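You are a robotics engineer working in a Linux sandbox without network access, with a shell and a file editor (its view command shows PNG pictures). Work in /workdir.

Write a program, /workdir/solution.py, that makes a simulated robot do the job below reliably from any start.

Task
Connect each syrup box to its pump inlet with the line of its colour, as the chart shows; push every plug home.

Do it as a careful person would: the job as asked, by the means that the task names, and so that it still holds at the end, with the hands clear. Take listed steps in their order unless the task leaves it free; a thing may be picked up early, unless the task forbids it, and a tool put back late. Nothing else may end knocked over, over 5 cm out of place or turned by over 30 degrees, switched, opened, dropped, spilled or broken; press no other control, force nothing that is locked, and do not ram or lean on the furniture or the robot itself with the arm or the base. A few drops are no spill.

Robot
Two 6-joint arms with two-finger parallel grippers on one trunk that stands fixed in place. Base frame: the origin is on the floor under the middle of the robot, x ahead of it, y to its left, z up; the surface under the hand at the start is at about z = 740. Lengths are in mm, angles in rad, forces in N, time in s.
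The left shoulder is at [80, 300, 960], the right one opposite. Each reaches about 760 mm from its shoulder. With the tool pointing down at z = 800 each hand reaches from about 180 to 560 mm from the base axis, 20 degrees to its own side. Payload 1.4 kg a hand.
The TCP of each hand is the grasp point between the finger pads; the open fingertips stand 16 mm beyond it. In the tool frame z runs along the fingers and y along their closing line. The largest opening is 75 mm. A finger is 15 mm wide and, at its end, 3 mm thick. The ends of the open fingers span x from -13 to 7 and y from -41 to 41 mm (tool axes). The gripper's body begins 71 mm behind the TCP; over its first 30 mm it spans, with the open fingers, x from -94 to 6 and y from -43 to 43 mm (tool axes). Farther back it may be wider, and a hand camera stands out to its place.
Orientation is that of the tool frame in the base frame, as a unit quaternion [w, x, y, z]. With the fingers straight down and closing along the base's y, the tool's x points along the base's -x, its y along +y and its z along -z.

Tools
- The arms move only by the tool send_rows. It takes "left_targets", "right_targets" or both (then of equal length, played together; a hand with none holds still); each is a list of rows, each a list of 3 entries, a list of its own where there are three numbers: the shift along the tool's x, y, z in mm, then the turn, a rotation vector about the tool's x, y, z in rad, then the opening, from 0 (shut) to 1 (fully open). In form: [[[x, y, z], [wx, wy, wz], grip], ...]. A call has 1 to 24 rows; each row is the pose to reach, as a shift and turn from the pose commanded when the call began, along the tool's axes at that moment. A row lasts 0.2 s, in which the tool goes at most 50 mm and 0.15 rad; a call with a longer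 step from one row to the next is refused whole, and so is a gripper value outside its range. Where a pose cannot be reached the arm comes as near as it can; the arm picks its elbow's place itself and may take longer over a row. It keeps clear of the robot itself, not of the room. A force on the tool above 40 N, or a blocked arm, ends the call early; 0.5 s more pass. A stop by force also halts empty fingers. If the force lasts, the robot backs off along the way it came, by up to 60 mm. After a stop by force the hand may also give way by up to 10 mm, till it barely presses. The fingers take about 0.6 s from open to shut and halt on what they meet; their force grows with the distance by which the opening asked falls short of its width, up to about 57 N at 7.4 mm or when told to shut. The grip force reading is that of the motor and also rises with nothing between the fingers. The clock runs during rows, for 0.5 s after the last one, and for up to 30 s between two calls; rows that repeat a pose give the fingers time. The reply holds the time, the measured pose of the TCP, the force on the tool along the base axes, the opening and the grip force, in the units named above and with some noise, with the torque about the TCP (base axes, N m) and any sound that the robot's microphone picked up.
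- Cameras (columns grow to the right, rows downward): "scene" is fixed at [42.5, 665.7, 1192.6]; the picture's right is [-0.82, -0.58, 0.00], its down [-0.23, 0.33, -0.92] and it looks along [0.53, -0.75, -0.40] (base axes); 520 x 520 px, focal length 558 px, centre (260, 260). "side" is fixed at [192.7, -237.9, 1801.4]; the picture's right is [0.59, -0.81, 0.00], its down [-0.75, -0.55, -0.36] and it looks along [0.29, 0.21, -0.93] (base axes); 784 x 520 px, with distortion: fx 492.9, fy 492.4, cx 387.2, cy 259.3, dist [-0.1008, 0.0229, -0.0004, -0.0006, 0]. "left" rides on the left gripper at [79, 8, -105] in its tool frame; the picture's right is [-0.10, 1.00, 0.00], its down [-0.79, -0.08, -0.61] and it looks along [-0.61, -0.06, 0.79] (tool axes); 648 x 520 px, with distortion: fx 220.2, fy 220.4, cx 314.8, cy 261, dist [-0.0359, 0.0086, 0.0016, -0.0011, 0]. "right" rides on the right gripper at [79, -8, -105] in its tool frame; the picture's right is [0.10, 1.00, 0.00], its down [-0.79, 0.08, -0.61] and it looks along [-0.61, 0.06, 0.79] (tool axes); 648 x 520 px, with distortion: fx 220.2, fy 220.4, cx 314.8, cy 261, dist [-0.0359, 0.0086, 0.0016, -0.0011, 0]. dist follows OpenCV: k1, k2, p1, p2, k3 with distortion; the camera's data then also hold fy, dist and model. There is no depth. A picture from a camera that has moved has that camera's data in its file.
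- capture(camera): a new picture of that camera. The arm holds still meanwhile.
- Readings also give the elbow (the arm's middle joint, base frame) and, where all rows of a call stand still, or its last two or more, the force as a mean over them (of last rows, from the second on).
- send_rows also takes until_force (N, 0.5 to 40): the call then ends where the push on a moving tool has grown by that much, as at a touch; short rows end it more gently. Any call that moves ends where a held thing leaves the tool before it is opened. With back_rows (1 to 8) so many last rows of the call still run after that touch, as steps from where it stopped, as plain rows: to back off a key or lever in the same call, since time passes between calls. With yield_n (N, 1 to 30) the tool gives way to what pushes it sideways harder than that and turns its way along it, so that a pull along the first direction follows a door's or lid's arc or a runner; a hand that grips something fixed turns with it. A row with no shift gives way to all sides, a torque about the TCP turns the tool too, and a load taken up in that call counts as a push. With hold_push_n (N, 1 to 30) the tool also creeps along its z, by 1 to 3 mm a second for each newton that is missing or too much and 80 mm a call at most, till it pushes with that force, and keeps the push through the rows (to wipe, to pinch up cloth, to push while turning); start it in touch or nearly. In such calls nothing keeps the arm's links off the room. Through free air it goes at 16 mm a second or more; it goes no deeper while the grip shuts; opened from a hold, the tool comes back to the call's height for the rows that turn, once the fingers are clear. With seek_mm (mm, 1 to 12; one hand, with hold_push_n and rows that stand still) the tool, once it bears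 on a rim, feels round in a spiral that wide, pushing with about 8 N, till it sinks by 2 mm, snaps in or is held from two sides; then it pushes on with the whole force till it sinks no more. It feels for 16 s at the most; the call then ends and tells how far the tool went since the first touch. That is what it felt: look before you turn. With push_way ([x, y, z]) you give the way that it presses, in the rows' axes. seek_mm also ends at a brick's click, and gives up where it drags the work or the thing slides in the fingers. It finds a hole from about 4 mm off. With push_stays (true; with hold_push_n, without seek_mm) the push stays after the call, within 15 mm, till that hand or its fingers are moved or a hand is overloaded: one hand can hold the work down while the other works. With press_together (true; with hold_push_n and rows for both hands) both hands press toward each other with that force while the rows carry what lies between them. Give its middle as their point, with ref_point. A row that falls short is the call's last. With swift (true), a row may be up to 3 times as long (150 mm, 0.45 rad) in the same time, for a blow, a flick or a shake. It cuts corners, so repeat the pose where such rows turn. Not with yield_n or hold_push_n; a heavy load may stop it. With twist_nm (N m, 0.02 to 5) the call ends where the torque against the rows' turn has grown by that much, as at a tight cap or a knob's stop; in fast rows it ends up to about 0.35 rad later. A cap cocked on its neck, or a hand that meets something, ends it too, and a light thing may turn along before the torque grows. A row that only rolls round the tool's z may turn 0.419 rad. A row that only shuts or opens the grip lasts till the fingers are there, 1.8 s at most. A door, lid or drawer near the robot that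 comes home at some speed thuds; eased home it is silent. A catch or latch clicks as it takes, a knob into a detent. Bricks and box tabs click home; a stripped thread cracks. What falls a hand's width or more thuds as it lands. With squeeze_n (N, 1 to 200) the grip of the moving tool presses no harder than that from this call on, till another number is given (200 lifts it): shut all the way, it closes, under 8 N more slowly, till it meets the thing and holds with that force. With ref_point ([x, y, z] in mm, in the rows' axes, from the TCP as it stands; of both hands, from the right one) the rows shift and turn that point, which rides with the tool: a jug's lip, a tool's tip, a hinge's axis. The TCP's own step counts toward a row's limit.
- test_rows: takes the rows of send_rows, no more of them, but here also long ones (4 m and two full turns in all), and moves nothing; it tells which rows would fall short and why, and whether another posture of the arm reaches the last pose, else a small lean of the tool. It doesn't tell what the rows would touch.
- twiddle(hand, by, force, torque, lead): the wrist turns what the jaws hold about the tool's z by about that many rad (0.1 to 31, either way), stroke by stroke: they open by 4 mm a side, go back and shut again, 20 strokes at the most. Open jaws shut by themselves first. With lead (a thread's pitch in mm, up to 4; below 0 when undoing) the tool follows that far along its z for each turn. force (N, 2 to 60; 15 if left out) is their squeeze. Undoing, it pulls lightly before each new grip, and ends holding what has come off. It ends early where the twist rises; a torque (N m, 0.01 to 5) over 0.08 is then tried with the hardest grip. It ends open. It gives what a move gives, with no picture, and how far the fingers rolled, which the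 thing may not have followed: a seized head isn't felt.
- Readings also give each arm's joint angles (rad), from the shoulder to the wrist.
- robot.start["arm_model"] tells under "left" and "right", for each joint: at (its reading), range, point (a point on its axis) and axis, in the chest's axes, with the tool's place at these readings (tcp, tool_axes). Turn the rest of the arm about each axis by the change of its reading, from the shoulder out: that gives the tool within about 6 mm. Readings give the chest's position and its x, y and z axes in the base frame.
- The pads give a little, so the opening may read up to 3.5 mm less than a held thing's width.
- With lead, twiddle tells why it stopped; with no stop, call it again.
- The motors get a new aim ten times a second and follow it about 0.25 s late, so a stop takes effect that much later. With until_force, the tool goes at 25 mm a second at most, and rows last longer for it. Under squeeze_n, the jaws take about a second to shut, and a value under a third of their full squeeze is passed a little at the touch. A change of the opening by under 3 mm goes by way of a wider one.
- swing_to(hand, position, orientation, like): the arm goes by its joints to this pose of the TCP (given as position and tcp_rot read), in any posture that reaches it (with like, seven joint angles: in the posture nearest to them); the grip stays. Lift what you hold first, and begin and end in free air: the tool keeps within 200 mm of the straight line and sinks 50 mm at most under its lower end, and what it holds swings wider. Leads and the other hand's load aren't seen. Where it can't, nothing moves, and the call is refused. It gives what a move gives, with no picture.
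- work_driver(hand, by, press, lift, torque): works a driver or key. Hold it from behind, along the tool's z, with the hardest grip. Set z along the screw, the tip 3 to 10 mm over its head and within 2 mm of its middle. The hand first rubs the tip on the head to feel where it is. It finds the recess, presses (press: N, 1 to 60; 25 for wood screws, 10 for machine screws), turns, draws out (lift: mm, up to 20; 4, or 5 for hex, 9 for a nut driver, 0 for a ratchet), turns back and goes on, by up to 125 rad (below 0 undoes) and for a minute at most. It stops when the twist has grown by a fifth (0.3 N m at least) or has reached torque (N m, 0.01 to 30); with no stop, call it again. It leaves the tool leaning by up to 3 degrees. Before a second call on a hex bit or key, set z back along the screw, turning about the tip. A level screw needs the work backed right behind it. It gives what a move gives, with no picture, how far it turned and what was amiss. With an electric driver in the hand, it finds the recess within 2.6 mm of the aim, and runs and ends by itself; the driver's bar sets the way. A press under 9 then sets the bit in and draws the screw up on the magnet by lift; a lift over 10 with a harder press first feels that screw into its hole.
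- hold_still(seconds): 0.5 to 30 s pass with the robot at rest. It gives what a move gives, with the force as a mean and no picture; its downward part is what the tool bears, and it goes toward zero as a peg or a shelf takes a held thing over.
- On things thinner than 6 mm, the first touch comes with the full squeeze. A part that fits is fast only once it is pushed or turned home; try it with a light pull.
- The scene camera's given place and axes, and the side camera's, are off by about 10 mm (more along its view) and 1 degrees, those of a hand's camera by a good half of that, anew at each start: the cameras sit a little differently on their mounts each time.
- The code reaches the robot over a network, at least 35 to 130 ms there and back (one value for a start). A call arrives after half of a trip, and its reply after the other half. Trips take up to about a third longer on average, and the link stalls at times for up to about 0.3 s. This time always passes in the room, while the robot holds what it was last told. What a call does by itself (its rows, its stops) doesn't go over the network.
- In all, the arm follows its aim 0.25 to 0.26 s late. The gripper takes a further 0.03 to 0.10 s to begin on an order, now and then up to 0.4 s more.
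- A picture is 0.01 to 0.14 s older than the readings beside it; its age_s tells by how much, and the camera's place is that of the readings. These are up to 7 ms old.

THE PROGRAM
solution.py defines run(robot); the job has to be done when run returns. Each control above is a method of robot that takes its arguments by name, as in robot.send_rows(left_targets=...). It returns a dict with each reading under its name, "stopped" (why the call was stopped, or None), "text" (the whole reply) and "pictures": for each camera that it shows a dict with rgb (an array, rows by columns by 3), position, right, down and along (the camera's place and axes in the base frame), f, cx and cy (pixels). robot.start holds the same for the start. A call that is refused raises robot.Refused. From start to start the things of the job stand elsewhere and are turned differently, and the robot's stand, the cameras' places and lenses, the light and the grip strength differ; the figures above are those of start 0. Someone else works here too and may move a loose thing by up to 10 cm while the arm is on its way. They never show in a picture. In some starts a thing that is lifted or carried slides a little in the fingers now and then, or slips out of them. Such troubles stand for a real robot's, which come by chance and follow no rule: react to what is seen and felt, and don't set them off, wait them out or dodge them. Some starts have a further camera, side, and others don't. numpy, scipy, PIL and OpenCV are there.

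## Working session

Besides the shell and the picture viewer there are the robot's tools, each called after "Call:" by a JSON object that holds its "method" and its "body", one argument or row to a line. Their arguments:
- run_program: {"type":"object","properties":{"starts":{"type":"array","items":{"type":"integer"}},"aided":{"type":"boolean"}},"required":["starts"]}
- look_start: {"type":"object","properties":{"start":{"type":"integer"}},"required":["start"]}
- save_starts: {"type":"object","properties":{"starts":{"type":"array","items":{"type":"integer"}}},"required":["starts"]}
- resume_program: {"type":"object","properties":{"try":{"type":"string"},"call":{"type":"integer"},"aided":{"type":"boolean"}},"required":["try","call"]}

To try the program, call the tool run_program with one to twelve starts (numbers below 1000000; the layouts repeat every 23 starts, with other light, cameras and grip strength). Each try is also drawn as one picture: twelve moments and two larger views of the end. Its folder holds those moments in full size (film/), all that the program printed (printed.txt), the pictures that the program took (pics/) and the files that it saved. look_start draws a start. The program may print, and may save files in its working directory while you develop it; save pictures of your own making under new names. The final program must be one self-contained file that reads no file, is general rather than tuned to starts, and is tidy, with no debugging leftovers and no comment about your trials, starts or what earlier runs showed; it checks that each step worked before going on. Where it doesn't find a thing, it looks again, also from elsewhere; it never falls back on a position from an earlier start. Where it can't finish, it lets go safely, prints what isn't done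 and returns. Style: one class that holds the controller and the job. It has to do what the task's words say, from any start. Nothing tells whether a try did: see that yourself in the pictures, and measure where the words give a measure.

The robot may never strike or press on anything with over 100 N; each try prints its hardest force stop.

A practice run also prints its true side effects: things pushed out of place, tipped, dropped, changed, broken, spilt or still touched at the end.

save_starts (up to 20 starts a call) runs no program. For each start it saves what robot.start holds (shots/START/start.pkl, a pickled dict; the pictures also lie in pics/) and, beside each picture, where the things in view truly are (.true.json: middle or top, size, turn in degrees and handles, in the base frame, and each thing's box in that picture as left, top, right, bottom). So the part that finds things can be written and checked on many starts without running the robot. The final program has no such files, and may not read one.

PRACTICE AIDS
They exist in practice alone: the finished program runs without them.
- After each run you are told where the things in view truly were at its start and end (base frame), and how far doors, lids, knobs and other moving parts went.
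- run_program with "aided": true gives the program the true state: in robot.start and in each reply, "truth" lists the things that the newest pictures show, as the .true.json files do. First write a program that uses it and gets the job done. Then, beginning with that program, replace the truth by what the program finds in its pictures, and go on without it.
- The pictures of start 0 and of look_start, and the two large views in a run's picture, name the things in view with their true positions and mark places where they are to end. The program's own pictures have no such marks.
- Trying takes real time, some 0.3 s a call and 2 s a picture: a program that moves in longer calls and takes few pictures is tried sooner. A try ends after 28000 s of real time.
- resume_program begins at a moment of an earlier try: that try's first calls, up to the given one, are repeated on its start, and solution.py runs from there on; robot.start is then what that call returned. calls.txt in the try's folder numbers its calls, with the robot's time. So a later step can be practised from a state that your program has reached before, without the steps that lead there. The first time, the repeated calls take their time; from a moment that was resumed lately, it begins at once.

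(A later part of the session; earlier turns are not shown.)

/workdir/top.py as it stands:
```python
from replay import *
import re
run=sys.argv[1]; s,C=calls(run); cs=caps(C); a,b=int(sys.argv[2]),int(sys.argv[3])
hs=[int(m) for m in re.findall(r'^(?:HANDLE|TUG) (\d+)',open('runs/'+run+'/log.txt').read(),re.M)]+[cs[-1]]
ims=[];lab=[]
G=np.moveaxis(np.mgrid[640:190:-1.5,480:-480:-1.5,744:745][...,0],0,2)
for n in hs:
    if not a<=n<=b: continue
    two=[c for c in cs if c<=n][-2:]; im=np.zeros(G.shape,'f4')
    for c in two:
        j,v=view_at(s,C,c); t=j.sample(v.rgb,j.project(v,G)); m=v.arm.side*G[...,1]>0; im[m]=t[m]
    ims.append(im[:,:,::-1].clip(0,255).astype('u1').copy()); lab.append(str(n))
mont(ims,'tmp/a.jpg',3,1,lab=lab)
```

Call:
{"method": "run_program", "body": {
  "starts": [4619,4623,4647,4672,4696,4720,4749,4775,4802,4827,4851,4875]
}}

```text
start 4619: the program ran to its end; ended at 645 s after 412 calls; force stops 0; side effects: none; picture: runs/029_start4619/film.png
truly, at the start (base frame, mm): red line middle [465.0, -194.0, 744.0]; red plug middle [420.0, 105.0, 749.0], turned -172.0 degrees; red plug middle [512.0, -492.0, 749.0], turned 9.0 degrees; yellow line middle [479.0, -64.0, 745.0]; yellow plug middle [486.0, 237.0, 749.0], turned -10.0 degrees; yellow plug middle [518.0, -363.0, 749.0], turned -166.0 degrees; blue line middle [345.0, -65.0, 744.0]; blue plug middle [345.0, 237.0, 749.0], turned 6.0 degrees; blue plug middle [345.0, -367.0, 749.0], turned 2.0 degrees; orange line middle [491.0, 10.0, 744.0]; orange plug middle [471.0, 310.0, 749.0], turned -5.0 degrees; orange plug middle [517.0, -290.0, 749.0], turned -177.0 degrees; green line middle [399.0, -48.0, 744.0]; green plug middle [408.0, 254.0, 749.0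], turned 178.0 degrees; green plug middle [391.0, -350.0, 749.0], turned -1.0 degrees; syrup pump unit middle [620.0, 12.0, 800.0], turned -90.0 degrees
truly, at the end (base frame, mm): red line middle [433.0, 114.0, 763.0]; red plug middle [529.0, 342.0, 785.0], turned 96.0 degrees; red plug middle [533.0, 12.0, 785.0], turned 91.0 degrees; yellow line middle [439.0, 9.0, 765.0]; yellow plug middle [532.0, 211.0, 785.0], turned -90.0 degrees; yellow plug middle [533.0, -34.0, 785.0], turned -90.0 degrees; blue line middle [410.0, -91.0, 763.0]; blue plug middle [533.0, 104.0, 785.0], turned -87.0 degrees; blue plug middle [533.0, -185.0, 785.0], turned -90.0 degrees; orange line middle [425.0, -122.0, 756.0]; orange plug middle [533.0, 58.0, 785.0], turned 92.0 degrees; orange plug middle [533.0, -310.0, 785.0], turned -90.0 degrees; green line middle [444.0, -197.0, 770.0]; green plug middle [533.0, -80.0, 785.0], turned 90.0 degrees; green plug middle [533.0, -435.0, 785.0], turned -90.0 degrees; mango syrup box middle [621.0, -310.0, 807.0], turned -90.0 degrees
Every plug snapped home.

start 4623: the program ran to its end; ended at 841 s after 601 calls; force stops 0; side effects: none; picture: runs/029_start4623/film.png
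truly, at the start (base frame, mm): red line middle [415.0, -178.0, 744.0]; red plug middle [417.0, 124.0, 749.0], turned 179.0 degrees; red plug middle [415.0, -480.0, 749.0], turned 0.0 degrees; yellow line middle [448.0, -157.0, 747.0]; yellow plug middle [480.0, 135.0, 749.0], turned -13.0 degrees; yellow plug middle [472.0, -451.0, 749.0], turned -180.0 degrees; blue line middle [329.0, -71.0, 744.0]; blue plug middle [328.0, 231.0, 749.0], turned 8.0 degrees; blue plug middle [330.0, -373.0, 749.0], turned 3.0 degrees; orange line middle [494.0, -58.0, 744.0]; orange plug middle [497.0, 243.0, 749.0], turned 2.0 degrees; orange plug middle [463.0, -357.0, 749.0], turned -26.0 degrees; green line middle [480.0, -22.0, 745.0]; green plug middle [445.0, 275.0, 749.0], turned -1.0 degrees; green plug middle [512.0, -319.0, 749.0], turned -174.0 degrees; lemon syrup box middle [620.0, 160.0, 807.0], turned -90.0 degrees
truly, at the end (base frame, mm): red line middle [418.0, 83.0, 758.0]; red plug middle [532.0, 289.0, 785.0], turned 88.0 degrees; red plug middle [533.0, -38.0, 785.0], turned 91.0 degrees; yellow line middle [450.0, -50.0, 763.0]; yellow plug middle [533.0, 160.0, 785.0], turned 89.0 degrees; yellow plug middle [533.0, -84.0, 785.0], turned -91.0 degrees; blue line middle [411.0, -138.0, 763.0]; blue plug middle [533.0, 54.0, 785.0], turned -84.0 degrees; blue plug middle [533.0, -235.0, 785.0], turned 91.0 degrees; orange line middle [428.0, -186.0, 760.0]; orange plug middle [533.0, 8.0, 785.0], turned -89.0 degrees; orange plug middle [533.0, -360.0, 785.0], turned -92.0 degrees; green line middle [462.0, -239.0, 768.0]; green plug middle [533.0, -129.0, 785.0], turned 91.0 degrees; green plug middle [533.0, -485.0, 785.0], turned 90.0 degrees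; cola syrup box middle [620.0, 289.0, 807.0], turned -90.0 degrees
Every plug snapped home.

start 4647: the program ran to its end; ended at 1541 s after 991 calls; force stops 0; side effects: none; picture: runs/029_start4647/film.png
truly, at the start (base frame, mm): red line middle [416.0, 26.0, 744.0]; red plug middle [420.0, 324.0, 749.0], turned 165.0 degrees; red plug middle [383.0, -270.0, 749.0], turned -17.0 degrees; yellow line middle [496.0, 115.0, 744.0]; yellow plug middle [492.0, 418.0, 749.0], turned 1.0 degrees; yellow plug middle [498.0, -186.0, 749.0], turned -180.0 degrees; blue line middle [331.0, 138.0, 744.0]; blue plug middle [324.0, 440.0, 749.0], turned 9.0 degrees; blue plug middle [338.0, -164.0, 749.0], turned 4.0 degrees; orange line middle [433.0, 233.0, 744.0]; orange plug middle [417.0, 535.0, 749.0], turned 3.0 degrees; orange plug middle [446.0, -69.0, 749.0], turned -178.0 degrees; green line middle [421.0, 135.0, 747.0]; green plug middle [398.0, 429.0, 749.0], turned 170.0 degrees; green plug middle [528.0, -144.0, 749.0], turned 18.0 degrees; ginger syrup box middle [617.0, -295.0, 807.0], turned -91.0 degrees
truly, at the end (base frame, mm): red line middle [394.0, 322.0, 760.0]; red plug middle [533.0, 485.0, 785.0], turned 90.0 degrees; red plug middle [533.0, 163.0, 785.0], turned -92.0 degrees; yellow line middle [472.0, 190.0, 758.0]; yellow plug middle [533.0, 360.0, 785.0], turned 92.0 degrees; yellow plug middle [533.0, 116.0, 785.0], turned 114.0 degrees; blue line middle [419.0, 60.0, 763.0]; blue plug middle [533.0, 255.0, 785.0], turned -82.0 degrees; blue plug middle [530.0, -25.0, 785.0], turned -98.0 degrees; orange line middle [410.0, 34.0, 758.0]; orange plug middle [533.0, 209.0, 785.0], turned -89.0 degrees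; orange plug middle [533.0, -160.0, 785.0], turned 87.0 degrees; green line middle [427.0, -52.0, 754.0]; green plug middle [532.0, 71.0, 785.0], turned -91.0 degrees; green plug middle [492.0, -266.0, 753.0], turned -43.0 degrees; lemon syrup box middle [621.0, 360.0, 807.0], turned -90.0 degrees
Not done: green line not home in the green socket

start 4672: the program ran to its end; ended at 891 s after 594 calls; force stops 0; side effects: none; picture: runs/029_start4672/film.png
truly, at the start (base frame, mm): red line middle [420.0, -184.0, 744.0]; red plug middle [411.0, 118.0, 749.0], turned -178.0 degrees; red plug middle [432.0, -485.0, 749.0], turned 3.0 degrees; yellow line middle [500.0, -112.0, 744.0]; yellow plug middle [497.0, 190.0, 749.0], turned 1.0 degrees; yellow plug middle [502.0, -414.0, 749.0], turned 180.0 degrees; blue line middle [363.0, -218.0, 744.0]; blue plug middle [356.0, 84.0, 749.0], turned -179.0 degrees; blue plug middle [377.0, -520.0, 749.0], turned 4.0 degrees; orange line middle [450.0, -88.0, 744.0]; orange plug middle [451.0, 214.0, 749.0], turned 0.0 degrees; orange plug middle [447.0, -390.0, 749.0], turned 179.0 degrees; green line middle [414.0, -59.0, 746.0]; green plug middle [397.0, 236.0, 749.0], turned 178.0 degrees; green plug middle [527.0, -329.0, 749.0], turned 29.0 degrees; cola syrup box middle [576.0, 297.0, 807.0], turned -85.0 degrees
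truly, at the end (base frame, mm): red line middle [422.0, 62.0, 762.0]; red plug middle [509.0, 290.0, 785.0], turned -83.0 degrees; red plug middle [533.0, -38.0, 785.0], turned 91.0 degrees; yellow line middle [476.0, -13.0, 757.0]; yellow plug middle [533.0, 160.0, 785.0], turned 90.0 degrees; yellow plug middle [533.0, -84.0, 785.0], turned 96.0 degrees; blue line middle [419.0, -142.0, 761.0]; blue plug middle [533.0, 54.0, 785.0], turned 83.0 degrees; blue plug middle [533.0, -235.0, 785.0], turned -97.0 degrees; orange line middle [406.0, -166.0, 760.0]; orange plug middle [533.0, 8.0, 785.0], turned -88.0 degrees; orange plug middle [533.0, -361.0, 785.0], turned 89.0 degrees; green line middle [465.0, -247.0, 764.0]; green plug middle [533.0, -130.0, 785.0], turned 90.0 degrees; green plug middle [527.0, -489.0, 785.0], turned 82.0 degrees; cola syrup box middle [597.0, 299.0, 807.0], turned -84.0 degrees
Every plug snapped home.

start 4696: the program ran to its end; ended at 684 s after 470 calls; force stops 0; side effects: none; picture: runs/029_start4696/film.png
truly, at the start (base frame, mm): red line middle [375.0, -137.0, 744.0]; red plug middle [369.0, 165.0, 749.0], turned -179.0 degrees; red plug middle [383.0, -439.0, 749.0], turned 2.0 degrees; yellow line middle [443.0, -114.0, 744.0]; yellow plug middle [433.0, 189.0, 749.0], turned 2.0 degrees; yellow plug middle [452.0, -415.0, 749.0], turned -179.0 degrees; blue line middle [278.0, -60.0, 744.0]; blue plug middle [286.0, 242.0, 749.0], turned 6.0 degrees; blue plug middle [271.0, -362.0, 749.0], turned 1.0 degrees; orange line middle [404.0, -25.0, 744.0]; orange plug middle [403.0, 278.0, 749.0], turned 1.0 degrees; orange plug middle [403.0, -326.0, 749.0], turned 179.0 degrees;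 green line middle [346.0, -55.0, 744.0]; green plug middle [348.0, 248.0, 749.0], turned 179.0 degrees; green plug middle [344.0, -356.0, 749.0], turned 0.0 degrees; tonic syrup box middle [570.0, -185.0, 807.0], turned -90.0 degrees
truly, at the end (base frame, mm): red line middle [347.0, 144.0, 761.0]; red plug middle [476.0, 341.0, 785.0], turned 99.0 degrees; red plug middle [483.0, 12.0, 785.0], turned 91.0 degrees; yellow line middle [406.0, 37.0, 760.0]; yellow plug middle [473.0, 212.0, 785.0], turned 90.0 degrees; yellow plug middle [483.0, -34.0, 785.0], turned 117.0 degrees; blue line middle [339.0, -51.0, 759.0]; blue plug middle [483.0, 104.0, 785.0], turned -84.0 degrees; blue plug middle [483.0, -185.0, 785.0], turned -90.0 degrees; orange line middle [365.0, -98.0, 759.0]; orange plug middle [483.0, 58.0, 785.0], turned 18.0 degrees; orange plug middle [483.0, -310.0, 785.0], turned -89.0 degrees; green line middle [351.0, -251.0, 759.0]; green plug middle [483.0, -80.0, 785.0], turned -88.0 degrees; green plug middle [483.0, -435.0, 785.0], turned -100.0 degrees; cola syrup box middle [563.0, 355.0, 807.0], turned -81.0 degrees
Every plug snapped home.

start 4720: the program ran to its end; ended at 743 s after 476 calls; force stops 0; side effects: none; picture: runs/029_start4720/film.png
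truly, at the start (base frame, mm): red line middle [395.0, -163.0, 744.0]; red plug middle [366.0, 138.0, 749.0], turned -175.0 degrees; red plug middle [426.0, -463.0, 749.0], turned 6.0 degrees; yellow line middle [443.0, -70.0, 744.0]; yellow plug middle [438.0, 232.0, 749.0], turned 1.0 degrees; yellow plug middle [446.0, -372.0, 749.0], turned -180.0 degrees; blue line middle [283.0, -40.0, 744.0]; blue plug middle [280.0, 262.0, 749.0], turned 8.0 degrees; blue plug middle [287.0, -342.0, 749.0], turned 3.0 degrees; orange line middle [408.0, 7.0, 744.0]; orange plug middle [399.0, 309.0, 749.0], turned 2.0 degrees; orange plug middle [413.0, -295.0, 749.0], turned -179.0 degrees; green line middle [333.0, 9.0, 744.0]; green plug middle [331.0, 311.0, 749.0], turned -180.0 degrees; green plug middle [337.0, -293.0, 749.0], turned 1.0 degrees; tonic syrup box middle [570.0, -185.0, 807.0], turned -90.0 degrees
truly, at the end (base frame, mm): red line middle [343.0, 165.0, 760.0]; red plug middle [477.0, 342.0, 785.0], turned 90.0 degrees; red plug middle [483.0, 12.0, 785.0], turned 91.0 degrees; yellow line middle [414.0, 21.0, 761.0]; yellow plug middle [483.0, 210.0, 785.0], turned 90.0 degrees; yellow plug middle [483.0, -34.0, 785.0], turned -91.0 degrees; blue line middle [339.0, -52.0, 759.0]; blue plug middle [483.0, 104.0, 785.0], turned -86.0 degrees; blue plug middle [483.0, -185.0, 785.0], turned 92.0 degrees; orange line middle [366.0, -98.0, 758.0]; orange plug middle [483.0, 59.0, 785.0], turned 6.0 degrees; orange plug middle [483.0, -310.0, 785.0], turned -91.0 degrees; green line middle [351.0, -249.0, 760.0]; green plug middle [483.0, -80.0, 785.0], turned 89.0 degrees; green plug middle [483.0, -435.0, 785.0], turned -89.0 degrees; cola syrup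 box middle [565.0, 344.0, 807.0], turned -89.0 degrees
Every plug snapped home.

start 4749: the program ran to its end; ended at 599 s after 413 calls; force stops 0; side effects: none; picture: runs/029_start4749/film.png
truly, at the start (base frame, mm): red line middle [367.0, -65.0, 744.0]; red plug middle [368.0, 237.0, 749.0], turned 179.0 degrees; red plug middle [368.0, -367.0, 749.0], turned 1.0 degrees; yellow line middle [425.0, -110.0, 744.0]; yellow plug middle [420.0, 193.0, 749.0], turned 1.0 degrees; yellow plug middle [429.0, -411.0, 749.0], turned -180.0 degrees; blue line middle [271.0, -15.0, 744.0]; blue plug middle [271.0, 287.0, 749.0], turned 8.0 degrees; blue plug middle [272.0, -317.0, 749.0], turned 3.0 degrees; orange line middle [398.0, 24.0, 744.0]; orange plug middle [389.0, 326.0, 749.0], turned 2.0 degrees; orange plug middle [404.0, -278.0, 749.0], turned -179.0 degrees; green line middle [312.0, -4.0, 744.0]; green plug middle [310.0, 298.0, 749.0], turned 180.0 degrees; green plug middle [314.0, -306.0, 749.0], turned 1.0 degrees; tonic syrup box middle [570.0, -185.0, 807.0], turned -90.0 degrees
truly, at the end (base frame, mm): red line middle [383.0, 108.0, 764.0]; red plug middle [478.0, 338.0, 785.0], turned 95.0 degrees; red plug middle [483.0, 12.0, 785.0], turned 92.0 degrees; yellow line middle [364.0, 55.0, 765.0]; yellow plug middle [483.0, 210.0, 785.0], turned 91.0 degrees; yellow plug middle [483.0, -34.0, 785.0], turned 91.0 degrees; blue line middle [338.0, -35.0, 762.0]; blue plug middle [483.0, 104.0, 785.0], turned -88.0 degrees; blue plug middle [483.0, -185.0, 785.0], turned -91.0 degrees; orange line middle [381.0, -85.0, 762.0]; orange plug middle [483.0, 58.0, 785.0], turned -90.0 degrees; orange plug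 middle [483.0, -310.0, 785.0], turned -91.0 degrees; green line middle [375.0, -213.0, 766.0]; green plug middle [483.0, -80.0, 785.0], turned 86.0 degrees; green plug middle [483.0, -435.0, 785.0], turned 92.0 degrees; mango syrup box middle [571.0, -310.0, 807.0], turned -90.0 degrees
Every plug snapped home.

start 4775: the program ran to its end; ended at 1105 s after 699 calls; force stops 0; side effects: none; picture: runs/029_start4775/film.png
truly, at the start (base frame, mm): red line middle [443.0, -119.0, 746.0]; red plug middle [430.0, 177.0, 749.0], turned -166.0 degrees; red plug middle [416.0, -415.0, 749.0], turned 179.0 degrees; yellow line middle [503.0, -130.0, 744.0]; yellow plug middle [501.0, 173.0, 749.0], turned 1.0 degrees; yellow plug middle [503.0, -432.0, 749.0], turned 180.0 degrees; blue line middle [340.0, -96.0, 744.0]; blue plug middle [343.0, 206.0, 749.0], turned 7.0 degrees; blue plug middle [337.0, -398.0, 749.0], turned 2.0 degrees; orange line middle [471.0, 2.0, 750.0]; orange plug middle [393.0, 282.0, 749.0], turned 9.0 degrees; orange plug middle [447.0, -281.0, 749.0], turned 157.0 degrees; green line middle [474.0, -23.0, 747.0]; green plug middle [452.0, 267.0, 749.0], turned -164.0 degrees; green plug middle [379.0, -294.0, 749.0], turned -32.0 degrees; tonic syrup box middle [620.0, -235.0, 807.0], turned -90.0 degrees
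truly, at the end (base frame, mm): red line middle [402.0, 92.0, 760.0]; red plug middle [533.0, 284.0, 785.0], turned -89.0 degrees; red plug middle [533.0, -38.0, 785.0], turned -91.0 degrees; yellow line middle [393.0, 74.0, 763.0]; yellow plug middle [533.0, 160.0, 785.0], turned -90.0 degrees; yellow plug middle [533.0, -84.0, 785.0], turned 90.0 degrees; blue line middle [402.0, -124.0, 762.0]; blue plug middle [533.0, 54.0, 785.0], turned -90.0 degrees; blue plug middle [533.0, -235.0, 785.0], turned -93.0 degrees; orange line middle [402.0, -175.0, 764.0]; orange plug middle [533.0, 8.0, 785.0], turned 88.0 degrees; orange plug middle [533.0, -360.0, 785.0], turned -90.0 degrees; green line middle [411.0, -281.0, 764.0]; green plug middle [533.0, -130.0, 785.0], turned -90.0 degrees; green plug middle [531.0, -491.0, 785.0], turned 89.0 degrees; cola syrup box middle [621.0, 285.0, 807.0], turned -90.0 degrees
Every plug snapped home.

start 4802: the program ran to its end; ended at 755 s after 519 calls; force stops 1, the hardest at 40 N; side effects: none; picture: runs/029_start4802/film.png
truly, at the start (base frame, mm): red line middle [376.0, -122.0, 746.0]; red plug middle [357.0, 178.0, 750.0], turned -3.0 degrees; red plug middle [395.0, -423.0, 749.0], turned -178.0 degrees; yellow line middle [453.0, -104.0, 744.0]; yellow plug middle [460.0, 198.0, 749.0], turned -1.0 degrees; yellow plug middle [443.0, -406.0, 749.0], turned 178.0 degrees; blue line middle [286.0, -64.0, 744.0]; blue plug middle [293.0, 238.0, 749.0], turned 6.0 degrees; blue plug middle [280.0, -366.0, 749.0], turned 1.0 degrees; orange line middle [415.0, 49.0, 744.0]; orange plug middle [429.0, 351.0, 749.0], turned -4.0 degrees; orange plug middle [438.0, -249.0, 749.0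], turned -165.0 degrees; green line middle [360.0, -26.0, 745.0]; green plug middle [387.0, 274.0, 749.0], turned 173.0 degrees; green plug middle [341.0, -326.0, 749.0], turned -5.0 degrees; tonic syrup box middle [570.0, -185.0, 807.0], turned -90.0 degrees
truly, at the end (base frame, mm): red line middle [409.0, 100.0, 779.0]; red plug middle [482.0, 339.0, 785.0], turned -87.0 degrees; red plug middle [483.0, 12.0, 785.0], turned -91.0 degrees; yellow line middle [357.0, 32.0, 758.0]; yellow plug middle [483.0, 210.0, 785.0], turned 92.0 degrees; yellow plug middle [483.0, -34.0, 785.0], turned 146.0 degrees; blue line middle [364.0, -87.0, 766.0]; blue plug middle [483.0, 104.0, 785.0], turned -85.0 degrees; blue plug middle [483.0, -185.0, 785.0], turned -89.0 degrees; orange line middle [378.0, -84.0, 757.0]; orange plug middle [483.0, 59.0, 785.0], turned 87.0 degrees; orange plug middle [483.0, -310.0, 785.0], turned 92.0 degrees; green line middle [410.0, -189.0, 775.0]; green plug middle [483.0, -79.0, 785.0], turned 90.0 degrees; green plug middle [475.0, -443.0, 785.0], turned -103.0 degrees; mango syrup box middle [571.0, -310.0, 807.0], turned -90.0 degrees
Every plug snapped home.

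start 4827: the program ran to its end; ended at 626 s after 408 calls; force stops 0; side effects: none; picture: runs/029_start4827/film.png
truly, at the start (base frame, mm): red line middle [417.0, 35.0, 744.0]; red plug middle [419.0, 337.0, 749.0], turned 179.0 degrees; red plug middle [418.0, -267.0, 749.0], turned 1.0 degrees; yellow line middle [488.0, 34.0, 744.0]; yellow plug middle [488.0, 337.0, 749.0], turned 1.0 degrees; yellow plug middle [488.0, -267.0, 749.0], turned 179.0 degrees; blue line middle [345.0, 35.0, 744.0]; blue plug middle [345.0, 337.0, 749.0], turned 6.0 degrees; blue plug middle [345.0, -267.0, 749.0], turned 2.0 degrees; orange line middle [454.0, 136.0, 744.0]; orange plug middle [431.0, 437.0, 749.0], turned 1.0 degrees; orange plug middle [436.0, -161.0, 749.0], turned 163.0 degrees; green line middle [382.0, 65.0, 744.0]; green plug middle [383.0, 367.0, 749.0], turned 179.0 degrees; green plug middle [382.0, -237.0, 749.0], turned 1.0 degrees; cola syrup box middle [593.0, 452.0, 807.0], turned -80.0 degrees
truly, at the end (base frame, mm): red line middle [423.0, 214.0, 764.0]; red plug middle [525.0, 440.0, 785.0], turned -79.0 degrees; red plug middle [533.0, 112.0, 785.0], turned -89.0 degrees; yellow line middle [409.0, 140.0, 760.0]; yellow plug middle [533.0, 310.0, 785.0], turned -90.0 degrees; yellow plug middle [533.0, 66.0, 785.0], turned 104.0 degrees; blue line middle [415.0, 5.0, 766.0]; blue plug middle [533.0, 204.0, 785.0], turned -86.0 degrees; blue plug middle [533.0, -85.0, 785.0], turned 91.0 degrees; orange line middle [418.0, 6.0, 759.0]; orange plug middle [533.0, 158.0, 785.0], turned -89.0 degrees; orange plug middle [533.0, -210.0, 785.0], turned -79.0 degrees; green line middle [431.0, -104.0, 768.0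]; green plug middle [533.0, 20.0, 785.0], turned 89.0 degrees; green plug middle [525.0, -338.0, 785.0], turned -91.0 degrees; ginger syrup box middle [613.0, -340.0, 807.0], turned -91.0 degrees
Every plug snapped home.

start 4851: the program ran to its end; ended at 604 s after 419 calls; force stops 0; side effects: none; picture: runs/029_start4851/film.png
truly, at the start (base frame, mm): red line middle [367.0, -15.0, 744.0]; red plug middle [369.0, 287.0, 749.0], turned 179.0 degrees; red plug middle [368.0, -317.0, 749.0], turned 1.0 degrees; yellow line middle [468.0, 13.0, 744.0]; yellow plug middle [469.0, 315.0, 749.0], turned 0.0 degrees; yellow plug middle [465.0, -289.0, 749.0], turned 179.0 degrees; blue line middle [294.0, -1.0, 744.0]; blue plug middle [297.0, 301.0, 749.0], turned 7.0 degrees; blue plug middle [291.0, -304.0, 749.0], turned 2.0 degrees; orange line middle [423.0, 15.0, 744.0]; orange plug middle [428.0, 317.0, 749.0], turned -1.0 degrees; orange plug middle [415.0, -287.0, 749.0], turned 178.0 degrees; green line middle [336.0, 81.0, 744.0]; green plug middle [358.0, 382.0, 749.0], turned 175.0 degrees; green plug middle [314.0, -220.0, 749.0], turned -4.0 degrees; tonic syrup box middle [570.0, -135.0, 807.0], turned -90.0 degrees
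truly, at the end (base frame, mm): red line middle [391.0, 159.0, 767.0]; red plug middle [483.0, 385.0, 785.0], turned -95.0 degrees; red plug middle [483.0, 62.0, 785.0], turned 90.0 degrees; yellow line middle [385.0, 79.0, 760.0]; yellow plug middle [483.0, 259.0, 785.0], turned 90.0 degrees; yellow plug middle [483.0, 16.0, 785.0], turned 94.0 degrees; blue line middle [364.0, -45.0, 759.0]; blue plug middle [483.0, 154.0, 785.0], turned -89.0 degrees; blue plug middle [483.0, -135.0, 785.0], turned -102.0 degrees; orange line middle [357.0, -73.0, 755.0]; orange plug middle [483.0, 108.0, 785.0], turned 88.0 degrees; orange plug middle [483.0, -260.0, 785.0], turned -93.0 degrees; green line middle [385.0, -153.0, 764.0]; green plug middle [483.0, -30.0, 785.0], turned 89.0 degrees; green plug middle [479.0, -390.0, 785.0], turned -95.0 degrees; lemon syrup box middle [571.0, 260.0, 807.0], turned -90.0 degrees
Every plug snapped home.

start 4875: the program ran to its end; ended at 666 s after 442 calls; force stops 0; side effects: none; picture: runs/029_start4875/film.png
truly, at the start (base frame, mm): red line middle [367.0, 85.0, 744.0]; red plug middle [368.0, 387.0, 749.0], turned 179.0 degrees; red plug middle [368.0, -217.0, 749.0], turned 1.0 degrees; yellow line middle [455.0, 106.0, 744.0]; yellow plug middle [447.0, 409.0, 749.0], turned 2.0 degrees; yellow plug middle [461.0, -195.0, 749.0], turned -179.0 degrees; blue line middle [293.0, 120.0, 744.0]; blue plug middle [291.0, 422.0, 749.0], turned 8.0 degrees; blue plug middle [295.0, -182.0, 749.0], turned 3.0 degrees; orange line middle [406.0, 89.0, 744.0]; orange plug middle [404.0, 391.0, 749.0], turned 1.0 degrees; orange plug middle [406.0, -213.0, 749.0], turned 180.0 degrees; green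 line middle [332.0, 208.0, 744.0]; green plug middle [341.0, 510.0, 749.0], turned 178.0 degrees; green plug middle [323.0, -93.0, 749.0], turned -1.0 degrees; ginger syrup box middle [567.0, -295.0, 807.0], turned -91.0 degrees
truly, at the end (base frame, mm): red line middle [384.0, 266.0, 764.0]; red plug middle [482.0, 491.0, 785.0], turned 93.0 degrees; red plug middle [483.0, 162.0, 785.0], turned 90.0 degrees; yellow line middle [361.0, 187.0, 764.0]; yellow plug middle [483.0, 360.0, 785.0], turned 89.0 degrees; yellow plug middle [482.0, 117.0, 785.0], turned 92.0 degrees; blue line middle [345.0, 82.0, 760.0]; blue plug middle [483.0, 254.0, 785.0], turned -80.0 degrees; blue plug middle [483.0, -35.0, 785.0], turned -92.0 degrees; orange line middle [371.0, 49.0, 758.0]; orange plug middle [483.0, 209.0, 785.0], turned -89.0 degrees; orange plug middle [483.0, -160.0, 785.0], turned -92.0 degrees; green line middle [377.0, -66.0, 775.0]; green plug middle [483.0, 71.0, 785.0], turned 88.0 degrees; green plug middle [482.0, -294.0, 785.0], turned -90.0 degrees; ginger syrup box middle [570.0, -295.0, 807.0], turned -91.0 degrees
Every plug snapped home.
```

```bash
cd /workdir; python3 sm.py '029*' | cut -c1-260; grep -n "HANDLE\|DONE\|FAILED\|TUG\|set_down\|held back" runs/029_start4647/log.txt | cut -c1-170; python3 top.py 029_start4647 0 700
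```

```text
== runs/029_start4619 
30 red>P r 1 42 lean10 0.3 L cover 0.0 w16.2 |P51 . .15! OK ;
73 blu>P l 1 42 sk-13 o35 0.4 L cover 0.0 w16.6 |P86 .14! OK ;
105 red>B r 1 25 relay 3.5 L h10.0 cover 0.0 w16.8^ SD113[463,140,749,52,16] lag 12 ;
126 ora>P l 1 42 lean-10 0.3 L cover 0.0 w16.2 |P141 .13! OK ;
161 red>B l 1 42 sk-26 o39 0.9 L h16.0 cover 0.0 w16.4 |P175 .3 . .38! OK ;
204 yel>P r 1 42 lean10 0.3 L cover 0.0 w16.4 |P220 . .13! OK ;
241 gre>P l 1 42 sk-13 o35 0.4 L cover 0.0 w16.5 |P258 H(6,-1,0) .15! OK ;
278 blu>B r 1 42 0.0 L cover 0.0 w16.5 |P290 .14! OK ;
309 yel>B l 1 42 lean-20 0.7 L cover 0.0 w16.3 |P322 .22! OK ;
342 ora>B r 1 42 lean10 sk13 o35 0.8 L cover 0.0 w16.4 |P355 .15! OK ;
377 gre>B r 1 42 0.0 L cover 0.0 w16.6 |P392 .14! OK END 645.3 [] ;

== runs/029_start4623 
30 blu>P l 1 42 sk-26 o39 0.9 L cover 0.0 w16.6 |P42 H(6,0,0) .16! OK ;
64 yel>P r 1 42 0.0 L cover 0.0 w16.5 |P81 .4 .13! OK ;
106 red>P r 1 42 0.0 L cover 0.0 w16.6 |P124 .15! OK ;
144 ora>P l 1 42 lean-20 sk-13 o35 1.1 L cover 0.0 w17.5 |P158 H(0,0,-3) . .3 .3 .3 .3 .3 .3 .3 .3 .3 .2 INSERT FAILED 220 SD220[412,280,749,67,16] ;
234 blu>B r 1 42 0.0 L cover 0.0 w16.4 |P246 .14! OK ;
268 gre>P l 1 42 sk-13 o35 0.4 L cover 0.0 w16.2 |P287 .3 .16! OK ;
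316 red>B l 1 42 sk-13 o35 0.4 L cover 0.0 w16.4 |P329 .33! OK ;
350 ora>P l 1 42 0.0 L cover 0.19 w16.5 |P362 .14! OK ;
382 yel>B l 1 42 0.0 L cover 0.0 w16.3 |P395 .14! OK ;
415 ora>B r 1 42 0.0 L cover 0.0 w16.7 |P429 .3 .12! OK TUG 460 green [ 525.94 -355.73 748.76] (array([ 496., -304., 740.]), 'right', 0.4, 0.3) hose 1 0.86 width 4.8 [-111.77 0. 28. ] ;
480 gre>B r 1 42 lean10 0.3 L h10.0 cover 0.0 w15.9^ lag 13 lag 12 lag 14 |P493 a11,-3 .3 .3 .3 .3 .3 .3 .3 .2 .2 .3 INSERT FAILED 558 SD558[453,-480,749,-50,15] <F40> ;
569 gre>B r 1 42 0.0 L cover 0.0 w16.3 |P580 .14! OK END 841.1 [] ;

== runs/029_start4647 
31 blu>P l 1 42 0.0 L cover 0.0 w16.2 |P44(unseen) |P47 . .15! OK ;
72 yel>P r 1 42 lean10 sk13 o35 0.8 L cover 0.0 w16.5 |P87 .15! OK ;
110 ora>P l 1 42 0.0 L cover 0.0 w16.4 |P126 .14! OK ;
147 gre>P l 1 42 0.0 L cover 0.0 w16.4 |P164 .3 . .12! OK ;
191 blu>B r 1 42 0.0 L cover 0.0 w16.4 |P203 .3 . .16! OK ;
229 red>P r 1 10 relay 3.8 L cover 0.0 w16.7 SD237[384,-160,749,-92,16] ;
248 red>P l 1 42 0.9 L cover 0.0 w16.6 |P266 . .15! OK ;
287 yel>B l 1 42 lean-20 sk-13 o35 1.1 L cover 0.0 w16.7 |P302 .3 . .3 .3 .3 .3 .13! OK ;
357 red>B l 1 42 sk-26 o39 0.9 L cover 0.0 w16.5 |P372 .12! OK ;
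394 ora>B l 1 25 relay 3.5 L cover 0.0 w17.1 SD402[443,-120,749,-53,17] ;
414 ora>B r 1 42 0.0 L cover 0.0 w16.3 |P427 .14! OK TUG 448 green [ 512.01 -159.03 748.92] (array([502., -20., 740.]), 'right', 0.0, -0.3) hose 0 0.0 TUG 456 green [ 511.99 -159.23 748.94] (array([380., 70., 740.]), 'right', 0.0, 0) hose -8 0.73 width 4.1 [-4
477 gre>B r 1 42 lean20 sk13 o35 1.1 L cover 0.0 w6.4 PICK FAILED TUG 490 green [ 522.2 -125.81 748.76] (array([408., 58., 740.]), 'right', 0.0, 0) hose -19 0.57 width 3.5 [-82.45 53.05 28. ] held back [-32.98 21.22 23.2 ] [14.83 -1.82 4.98] <#501 ~ right hand
699 gre>B r 1 10 sk13 o35 relay 3.7 L h13.0 cover 0.05 w16.5^ SD706[442,-180,749,-64,16] ;
716 gre>B r 1 42 sk26 o39 0.9 L-none(718) h10.0 cover 0.0 w15.6^ |P729 H(2,-1,-3) .2 .2 .2 .3 .2 .2 .3 .2 .2 .2 INSERT FAILED 791 SD791[443,-300,749,-62,14] ;
804 gre>B r 1 42 0.0 L cover 0.0 w16.9 |P818(unseen) |P821 H(0,8,0) . . .2 .2 . .2 .2 .2 .2 .3 .2 . .2 .2 INSERT FAILED 889 SD889[403,-340,749,-68,16] ;
902 gre>B r 1 42 0.0 L cover 0.0 w16.7 |P914(unseen) |P917 H(0,8,0) . . .2 .2 . .2 .3 .3 .2 .2 .2 . .2 .2 INSERT FAILED 984 SD984[483,-260,749,-20,16] END 1540.7 [('green', 'green')] ;

== runs/029_start4672 
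31 blu>P r 1 42 0.0 L cover 0.0 w16.3 |P45 .15! OK ;
65 yel>P r 1 42 lean10 0.3 L cover 0.0 w16.4 |P81 . .12! OK ;
102 red>P r 1 42 0.0 L cover 0.0 w16.3 |P120 .14! OK ;
140 ora>P l 1 42 sk-13 o35 0.4 L cover 0.17 w16.3 |P153(unseen) |P156 . .13! OK ;
180 gre>P l 1 25 relay 3.5 L cover 0.1 w16.6 SD188[480,120,749,-3,16] ;
200 gre>P r 1 42 0.0 L cover 0.13 w16.6 |P216 .14! OK ;
237 yel>B l 1 42 sk-26 o39 0.9 L cover 0.0 w16.4 |P252 .14! OK ;
272 red>B l 1 42 sk-26 o39 0.9 L cover 0.0 w16.5 |P285 .3 . .4 .3 . .3 .4 .3 . .3 .2 .3 .3 INSERT FAILED 349 SD349[420,280,749,66,16] ;
362 gre>B r 1 42 lean10 0.3 L h14.0 cover 0.0 w15.6^ |P378 .14! OK ;
400 blu>B r 1 42 0.0 L cover 0.0 w16.4 |P413 . . .13! OK ;
435 ora>B r 1 42 lean10 sk13 o35 0.8 L-none(437) h11.0 cover 0.0 w16.7^ |P449 H(0,7,0) H(0,-7,4) .3 .3 .3 .3 .3 H(0,0,-4) .3 .3 .2 .3 .2 INSERT FAILED 512 SD512[420,-420,749,-99,16] ;
527 ora>B r 1 42 0.0 L cover 0.0 w16.3 |P540 .14! OK ;
560 red>B l 1 42 2.5 L cover 0.0 w16.4 |P572 .34! OK END 891.2 [] ;

== runs/029_start4696 
31 blu>P l 1 42 sk-26 o39 0.9 L cover 0.0 w16.4 |P43 .15! OK ;
63 red>P r 1 42 0.0 L cover 0.0 w16.6 |P82 .15! OK ;
103 yel>P r 1 42 lean10 0.3 L cover 0.0 w16.4 |P120 . .13! OK ;
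141 gre>P l 1 42 sk-13 o35 0.4 L h16.0 cover 0.0 w16.5 |P158 .3 .3 .15! OK ;
188 ora>P l 1 42 lean-10 0.3 L h19.0 cover 0.0 w16.4 |P202 .13! OK ;
222 blu>B r 1 42 0.0 L cover 0.0 w16.3 |P235 .16! OK ;
254 yel>B l 1 10 lean-10 sk-13 o35 relay 4.1 L cover 0.0 w16.6 SD261[366,320,749,69,16] ;
272 yel>B l 1 42 sk-13 o35 0.4 L cover 0.0 w16.6 |P285 . .31! OK ;
307 red>B l -1 25 relay 4.0 L cover 0.0 w16.5 SD314[386,240,749,83,16] ;
325 red>B l 1 42 sk-26 o39 0.9 L h10.0 cover 0.0 w16.3^ |P338 H(-6,-2,0) . .3 .3 .2 .3 .2 .3 .2 . . .35! OK ;
404 ora>B r 1 42 0.0 L cover 0.0 w16.4 |P417 .14! OK ;
439 gre>B r 1 42 0.0 L cover 0.0 w16.1 |P451 .14! OK END 684.2 [] ;

== runs/029_start4720 
31 red>P r 1 42 0.0 L cover 0.0 w16.4 |P52 .15! OK ;
73 blu>P l 1 42 sk-13 o35 0.4 L cover 0.0 w16.3 |P86 .13! OK ;
105 yel>P r 1 42 sk13 o35 0.4 L cover 0.0 w16.6 |P121 .13! OK ;
141 gre>P l 1 42 0.0 L cover 0.0 w16.5 |P159 a-2,9 .13! OK ;
181 ora>P l 1 42 lean-10 0.3 L cover 0.0 w16.5 |P196 .12! OK ;
217 blu>B r 1 42 0.0 L cover 0.0 w16.1 |P230 .3 .14! OK ;
255 red>B l -1 25 relay 4.0 L cover 0.0 w16.7 SD262[370,220,749,68,16] ;
273 yel>B l 1 10 sk-13 o35 relay 3.7 L cover 0.0 w16.4 SD280[390,280,749,81,16] ;
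291 yel>B l 1 42 sk-26 o39 0.9 L cover 0.0 w16.4 |P305 .13! OK ;
326 red>B l 1 42 sk-26 o39 0.9 L cover 0.0 w16.5 |P339 .30! OK ;
360 ora>B r 1 -5 relay 3.6 L cover 0.0 w16.4 SD367[370,-380,749,-93,16] ;
378 ora>B r 1 42 0.0 L cover 0.0 w16.6 |P392 .4 .3 .2 .3 .2 .14! OK ;
443 gre>B r 1 42 0.0 L cover 0.0 w16.4 |P457 .14! OK END 742.9 [] ;

== runs/029_start4749 
32 blu>P l 1 42 lean10 sk-13 o35 0.8 L cover 0.0 w16.8 |P45 .13! OK ;
64 gre>P l 1 42 sk-13 o35 0.4 L cover 0.0 w16.7 |P80 .3 .14! OK ;
109 yel>P r 1 42 lean10 0.3 L cover 0.0 w16.0 |P126 .13! OK ;
146 ora>P l 1 42 0.0 L cover 0.0 w16.3 |P161 .15! OK ;
183 red>P r 1 42 0.0 L cover 0.0 w16.5 |P201 .12! OK ;
221 blu>B r 1 42 sk-13 o35 0.4 L cover 0.0 w16.6 |P234 H(6,-1,0) .4 .13! OK ;
261 yel>B l 1 42 lean-20 sk-26 o39 1.5 L cover 0.0 w8.3 PICK FAILED ;
274 ora>B r 1 42 sk26 o39 0.9 L cover 0.0 w16.5 |P288 .9! OK ;
309 gre>B r 1 42 0.0 L cover 0.0 w16.3 |P322 .14! OK ;
343 yel>B l 1 42 lean-10 2.8 L cover 0.0 w16.4 |P356 .13! OK ;
377 red>B l 1 42 0.0 L cover 0.0 w16.4 |P389 .28! OK END 599.0 [] ;

== runs/029_start4775 
29 blu>P l 1 42 lean10 sk-13 o35 0.8 L cover 0.0 w16.4 |P42 .3 .16! OK ;
70 yel>P r 1 42 lean20 0.7 L cover 0.0 w16.3 |P85 H(2,-3,0) . . .13! OK ;
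107 yel>B l 1 42 lean-10 sk-26 o39 1.2 L h10.0 cover 0.0 w6.5^ PICK FAILED ;
120 red>P r 1 42 0.0 L cover 0.0 w16.4 |P137 .2 .13! OK ;
165 ora>P l 1 42 sk-13 o35 0.4 L cover 0.0 w16.6 |P179 .13! OK ;
199 gre>P l 1 25 relay 3.5 L cover 0.0 w16.7 SD207[467,160,749,67,16] ;
218 blu>B r 1 42 0.0 L cover 0.0 w16.4 |P231 .4 . .14! OK ;
257 gre>P l 1 25 sk-13 o35 relay 3.9 L cover 0.0 w16.8 SD265[366,100,749,-135,16] ;
285 gre>P l 1 25 relay 3.5 L cover 0.0 w16.9 SD293[406,160,749,-7,16] ;
303 red>B r 1 25 relay 3.5 L cover 0.0 w16.5 SD312[446,140,749,53,16] ;
327 gre>P r 1 42 0.9 L cover 0.31 w16.5 |P343 .14! OK ;
362 ora>B r 1 42 sk26 o39 0.9 L-none(364) h20.0 cover 0.0 w16.4 |P376(unseen) |P379 H(0,7,0) .2 .2 .3 .3 .2 .2 .2 .2 . .3 .3 INSERT FAILED 443 SD443[466,-360,749,-64,16] ;
456 red>B r 1 25 relay 3.5 L L L PICK FAILED ;
468 red>B l 1 25 sk-26 o39 relay 3.9 L cover 0.0 w16.5 SD475[446,200,749,68,16] ;
487 ora>B r 1 42 0.0 L cover 0.0 w16.2 |P498 .16! OK ;
519 gre>B r -1 25 relay 4.0 L cover 0.0 w16.6 SD526[386,-360,749,-87,16] ;
538 gre>B r 1 42 sk13 o35 0.4 L h15.0 cover 0.0 w16.4 |P553 .27! OK ;
573 yel>B l -1 25 lean10 relay 4.3 L cover 0.0 w16.5 SD580[447,280,749,80,16] ;
592 red>B l -1 25 relay 4.0 L cover 0.0 w16.4 SD599[409,300,749,80,16] ;
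613 yel>B l -1 25 relay 4.0 L cover 0.0 w16.7 SD620[429,360,749,88,16] ;
631 yel>B l 1 42 0.0 L cover 0.0 w16.4 |P645 .15! OK ;
665 red>B l 1 42 0.0 L cover 0.0 w16.4 |P679 .14! OK END 1105.3 [] ;

== runs/029_start4802 
30 blu>P l 1 42 sk-26 o39 0.9 L cover 0.0 w16.5 |P42 .14! OK ;
62 yel>P r 1 42 lean10 0.3 L cover 0.0 w16.3 |P79 .14! OK ;
99 ora>P l 1 42 lean-10 0.3 L cover 0.0 w16.4 |P114 .14! OK ;
134 red>P r 1 42 0.0 L cover 0.0 w16.7 |P153 .16! OK ;
173 gre>P l 1 42 0.0 L cover 0.0 w16.6 |P191 . .3 .3 .3 .16! OK ;
227 red>B r 1 25 relay 3.5 L h10.0 cover 0.0 w16.4^ SD235[325,140,749,49,16] ;
246 red>B l 1 42 sk-26 o39 0.9 L cover 0.0 w16.6 |P260 H(0,3,0) . . .3 .17! OK ;
291 gre>B l 1 25 relay 3.5 L h10.0 cover 0.0 w16.6^ SD299[305,-140,749,-44,16] ;
310 gre>B r 1 42 sk13 o35 0.4 L cover 0.0 w16.8 lag 16 lag 14 |P327 a12,-4 .18! OK ;
351 blu>B r 1 42 sk-13 o35 0.4 L cover 0.0 <F40> w16.4 |P365 . .14! OK ;
389 yel>B l 1 42 lean-20 0.7 L h10.0 cover 0.0 w0.0^ PICK FAILED ;
402 ora>B r 1 42 lean20 sk13 o35 1.1 L cover 0.0 w16.6 |P415 H(0,-4,0) .4 .3 .2 .1 . .0 .3 .15! OK ;
485 yel>B l 1 42 lean-20 o26 3.7 L h11.0 cover 0.0 w15.0^ |P497 H(0,-3,0) . .15! OK END 755.0 [] ;

== runs/029_start4827 
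31 blu>P l 1 42 0.0 L cover 0.0 w16.6 |P45 .14! OK ;
65 yel>P r 1 42 lean10 sk13 o35 0.8 L cover 0.0 w16.6 |P81 .15! OK ;
103 gre>P l 1 42 0.0 L cover 0.0 w16.7 |P120 .13! OK ;
140 ora>P l 1 42 0.0 L cover 0.0 w16.4 |P155 .15! OK ;
176 red>P r 1 42 lean-10 0.3 L cover 0.0 w16.4 |P194 . .13! OK ;
216 blu>B r 1 42 0.0 L cover 0.0 w16.6 |P229 .15! OK TUG 249 yellow [517.68 412.27 748.94] (array([522., 362., 740.]), 'left', 0.0, 0.3) hose 1 0.9 width 3.9 [-95.97 0. 28. ] ;
268 yel>B l 1 42 sk-13 o35 0.4 L cover 0.0 w16.7 |P283 .15! OK ;
303 red>B l 1 42 lean10 0.3 L cover 0.0 w16.5 |P318 .32! OK ;
340 ora>B r 1 42 0.0 L cover 0.0 w15.9 |P353 .16! OK ;
373 gre>B r 1 42 0.0 L cover 0.0 w16.5 |P387 .30! OK END 626.3 [] ;

== runs/029_start4851 
31 blu>P l 1 42 lean10 0.3 L cover 0.0 w16.3 |P45 .15! OK ;
65 ora>P l 1 42 lean-20 0.7 L cover 0.0 w16.2 |P80 .12! OK ;
100 yel>P r 1 42 lean20 sk13 o35 1.1 L h21.0 cover 0.0 w16.8 |P114 H(0,3,-3) .13! OK ;
137 gre>P l 1 42 0.0 L cover 0.0 w16.6 |P155 .13! OK ;
175 red>P r 1 42 0.0 L cover 0.0 w16.3 |P193 .13! OK ;
214 blu>B r 1 42 0.0 L cover 0.0 w16.4 |P227 H(6,-1,0) .3 .14! OK ;
252 ora>B r 1 42 0.0 L cover 0.0 w16.5 |P265 .3 .12! OK ;
291 gre>B r 1 42 lean-20 sk26 o39 1.5 L cover 0.0 w16.3 |P305 .3 .25! OK ;
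331 yel>B l 1 25 lean-20 o26 relay 4.2 L cover 0.0 w16.4 SD338[384,320,749,85,16] ;
349 yel>B l 1 42 0.0 L cover 0.0 w16.3 |P362 .13! OK ;
383 red>B l 1 42 sk-13 o35 0.4 L cover 0.0 w16.3 |P398 .13! OK END 603.9 [] ;

== runs/029_start4875 
30 blu>P l 1 42 0.0 L cover 0.0 w16.5 |P43 .3 .13! OK ;
67 yel>P r 1 42 lean20 sk13 o35 1.1 L cover 0.0 w16.8 |P82 . .3 .14! OK ;
113 gre>P l 1 42 0.0 L cover 0.0 w16.7 |P132 .16! OK ;
151 ora>P l 1 42 0.0 L cover 0.0 w16.4 |P166 .3 .11! OK ;
190 red>P r 1 42 sk13 o35 0.4 L cover 0.0 w16.4 |P208 <#219 ~ right hand out of reach, approached as far as the arm> .14! OK ;
231 blu>B r 1 42 sk13 o35 0.4 L cover 0.0 w16.4 |P243 .14! OK ;
263 yel>B l 1 42 lean-20 o26 1.2 L cover 0.0 w16.4 |P275 . .12! OK ;
298 red>B l 1 42 0.0 L cover 0.0 w16.4 |P313 .13! OK ;
332 ora>B r 1 42 sk13 o35 0.4 L cover 0.0 w16.5 |P345 .15! OK ;
364 gre>B l 1 25 relay 3.5 L cover 0.06 w15.7 SD372[366,-120,749,-41,15] lag 22 lag 20 lag 20 ;
385 gre>B l 1 25 relay 3.5 L h10.0 cover 0.0 w16.6^ SD393[386,-180,749,-55,16] ;
404 gre>B r 1 42 0.0 L cover 0.0 w16.5 |P417 .4 .15! OK END 665.8 [] ;
12:HANDLE 31 46.9 blue pump ('left', 1, 42) lean0 sk0 o33 direct 0.0
32: DONE 67
42:HANDLE 72 105.3 yellow pump ('right', 1, 42) lean10 sk13 o35 direct 0.8
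61: DONE 104
70:HANDLE 110 165.5 orange pump ('left', 1, 42) lean0 sk0 o33 direct 0.0
87: DONE 142
95:HANDLE 147 219.6 green pump ('left', 1, 42) lean0 sk0 o33 direct 0.0
118: DONE 186
125:HANDLE 191 284.4 blue blue ('right', 1, 42) lean0 sk0 o33 direct 0.0
147: DONE 224
153:HANDLE 229 337.7 red pump ('right', 1, 10) lean0 sk0 o33 relay 3.8
157: set_down 237 (array([ 384.02, -160.  ,  749.  ]), -92) 16.7
163:HANDLE 248 372.7 red pump ('left', 1, 42) lean0 sk0 o33 direct 0.9
181: DONE 282
186:HANDLE 287 434.2 yellow yellow ('left', 1, 42) lean-20 sk-13 o35 direct 1.1
229: DONE 352
233:HANDLE 357 527.3 red red ('left', 1, 42) lean0 sk-26 o39 direct 0.9
251: DONE 389
254:HANDLE 394 580.4 orange orange ('left', 1, 25) lean0 sk0 o33 relay 3.5
258: set_down 402 (array([ 443.27, -120.  ,  749.  ]), -53) 17.1
261:HANDLE 414 618.2 orange orange ('right', 1, 42) lean0 sk0 o33 direct 0.0
278: DONE 443
280:TUG 448 green [ 512.01 -159.03  748.92] (array([502., -20., 740.]), 'right', 0.0, -0.3)
283:TUG 456 green [ 511.99 -159.23  748.94] (array([380.,  70., 740.]), 'right', 0.0, 0)
287:HANDLE 477 723.0 green green ('right', 1, 42) lean20 sk13 o35 direct 1.1
291: PICK FAILED
293:TUG 490 green [ 522.2  -125.81  748.76] (array([408.,  58., 740.]), 'right', 0.0, 0)
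296:  held back [-32.98  21.22  23.2 ] [14.83 -1.82  4.98]
299:TUG 510 green [525.97 -79.09 748.91] (array([406.,  84., 740.]), 'right', 0.0, 0)
302:  held back [-44.88  29.45  24.8 ] [23.22 -0.55  7.37]
304:TUG 528 green [526.52 -82.66 748.93] (array([356.,  84., 740.]), 'right', 0.0, 0)
308:TUG 548 green [526.99 -84.58 748.91] (array([394., 106., 740.]), 'right', 0.4, 0)
311:TUG 556 green [526.94 -84.22 748.97] (array([482.,  40., 740.]), 'right', 0.4, 0.3)
314:TUG 568 green [524.05 -98.19 748.97] (array([350., 116., 740.]), 'right', 0.0, 0)
317:  held back [-7.03 15.78 22.67] [  8.16 -12.46   1.67]
319:TUG 582 green [524.79 -98.36 748.96] (array([414., 124., 740.]), 'left', 0.0, 0)
322:  held back [-16.19  10.73  21.6 ] [15.78 -7.59 -3.07]
324:TUG 597 green [525.53 -98.71 748.99] (array([406., 150., 740.]), 'left', 0.0, 0)
327:TUG 612 green [524.11 -99.35 748.97] (array([408.,  84., 740.]), 'right', 0.0, 0)
330:  held back [-32.34  20.84  23.2 ] [16.39 -1.46 -0.57]
331:TUG 641 green [336. 182. 740.] (array([344., 136., 740.]), 'left', 0.0, 0)
335:TUG 659 green [ 524.52 -137.59  748.88] (array([482.,  12., 740.]), 'right', 0.4, 0.3)
338:  held back [-103.47   43.22   26.  ] [ 13.12 -11.57  -7.48]
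340:TUG 679 green [ 511.92 -125.44  748.7 ] (array([500., -82., 740.]), 'right', 0.4, 0.3)
344:HANDLE 699 1131.1 green green ('right', 1, 10) lean0 sk13 o35 relay 3.7
349: set_down 706 (array([ 442.88, -180.  ,  749.  ]), -64) 16.5
351:HANDLE 716 1158.7 green green ('right', 1, 42) lean0 sk26 o39 direct 0.9
405: INSERT FAILED 791
406: set_down 791 (array([ 443., -300.,  749.]), -62) 14.0
408:HANDLE 804 1278.3 green green ('right', 1, 42) lean0 sk0 o33 direct 0.0
466: INSERT FAILED 889
467: set_down 889 (array([ 403.16, -340.  ,  749.  ]), -68) 16.9
469:HANDLE 902 1415.9 green green ('right', 1, 42) lean0 sk0 o33 direct 0.0
526: INSERT FAILED 984
527: set_down 984 (array([ 483.28, -260.  ,  749.  ]), -20) 16.7
```

View /workdir/tmp/a.jpg

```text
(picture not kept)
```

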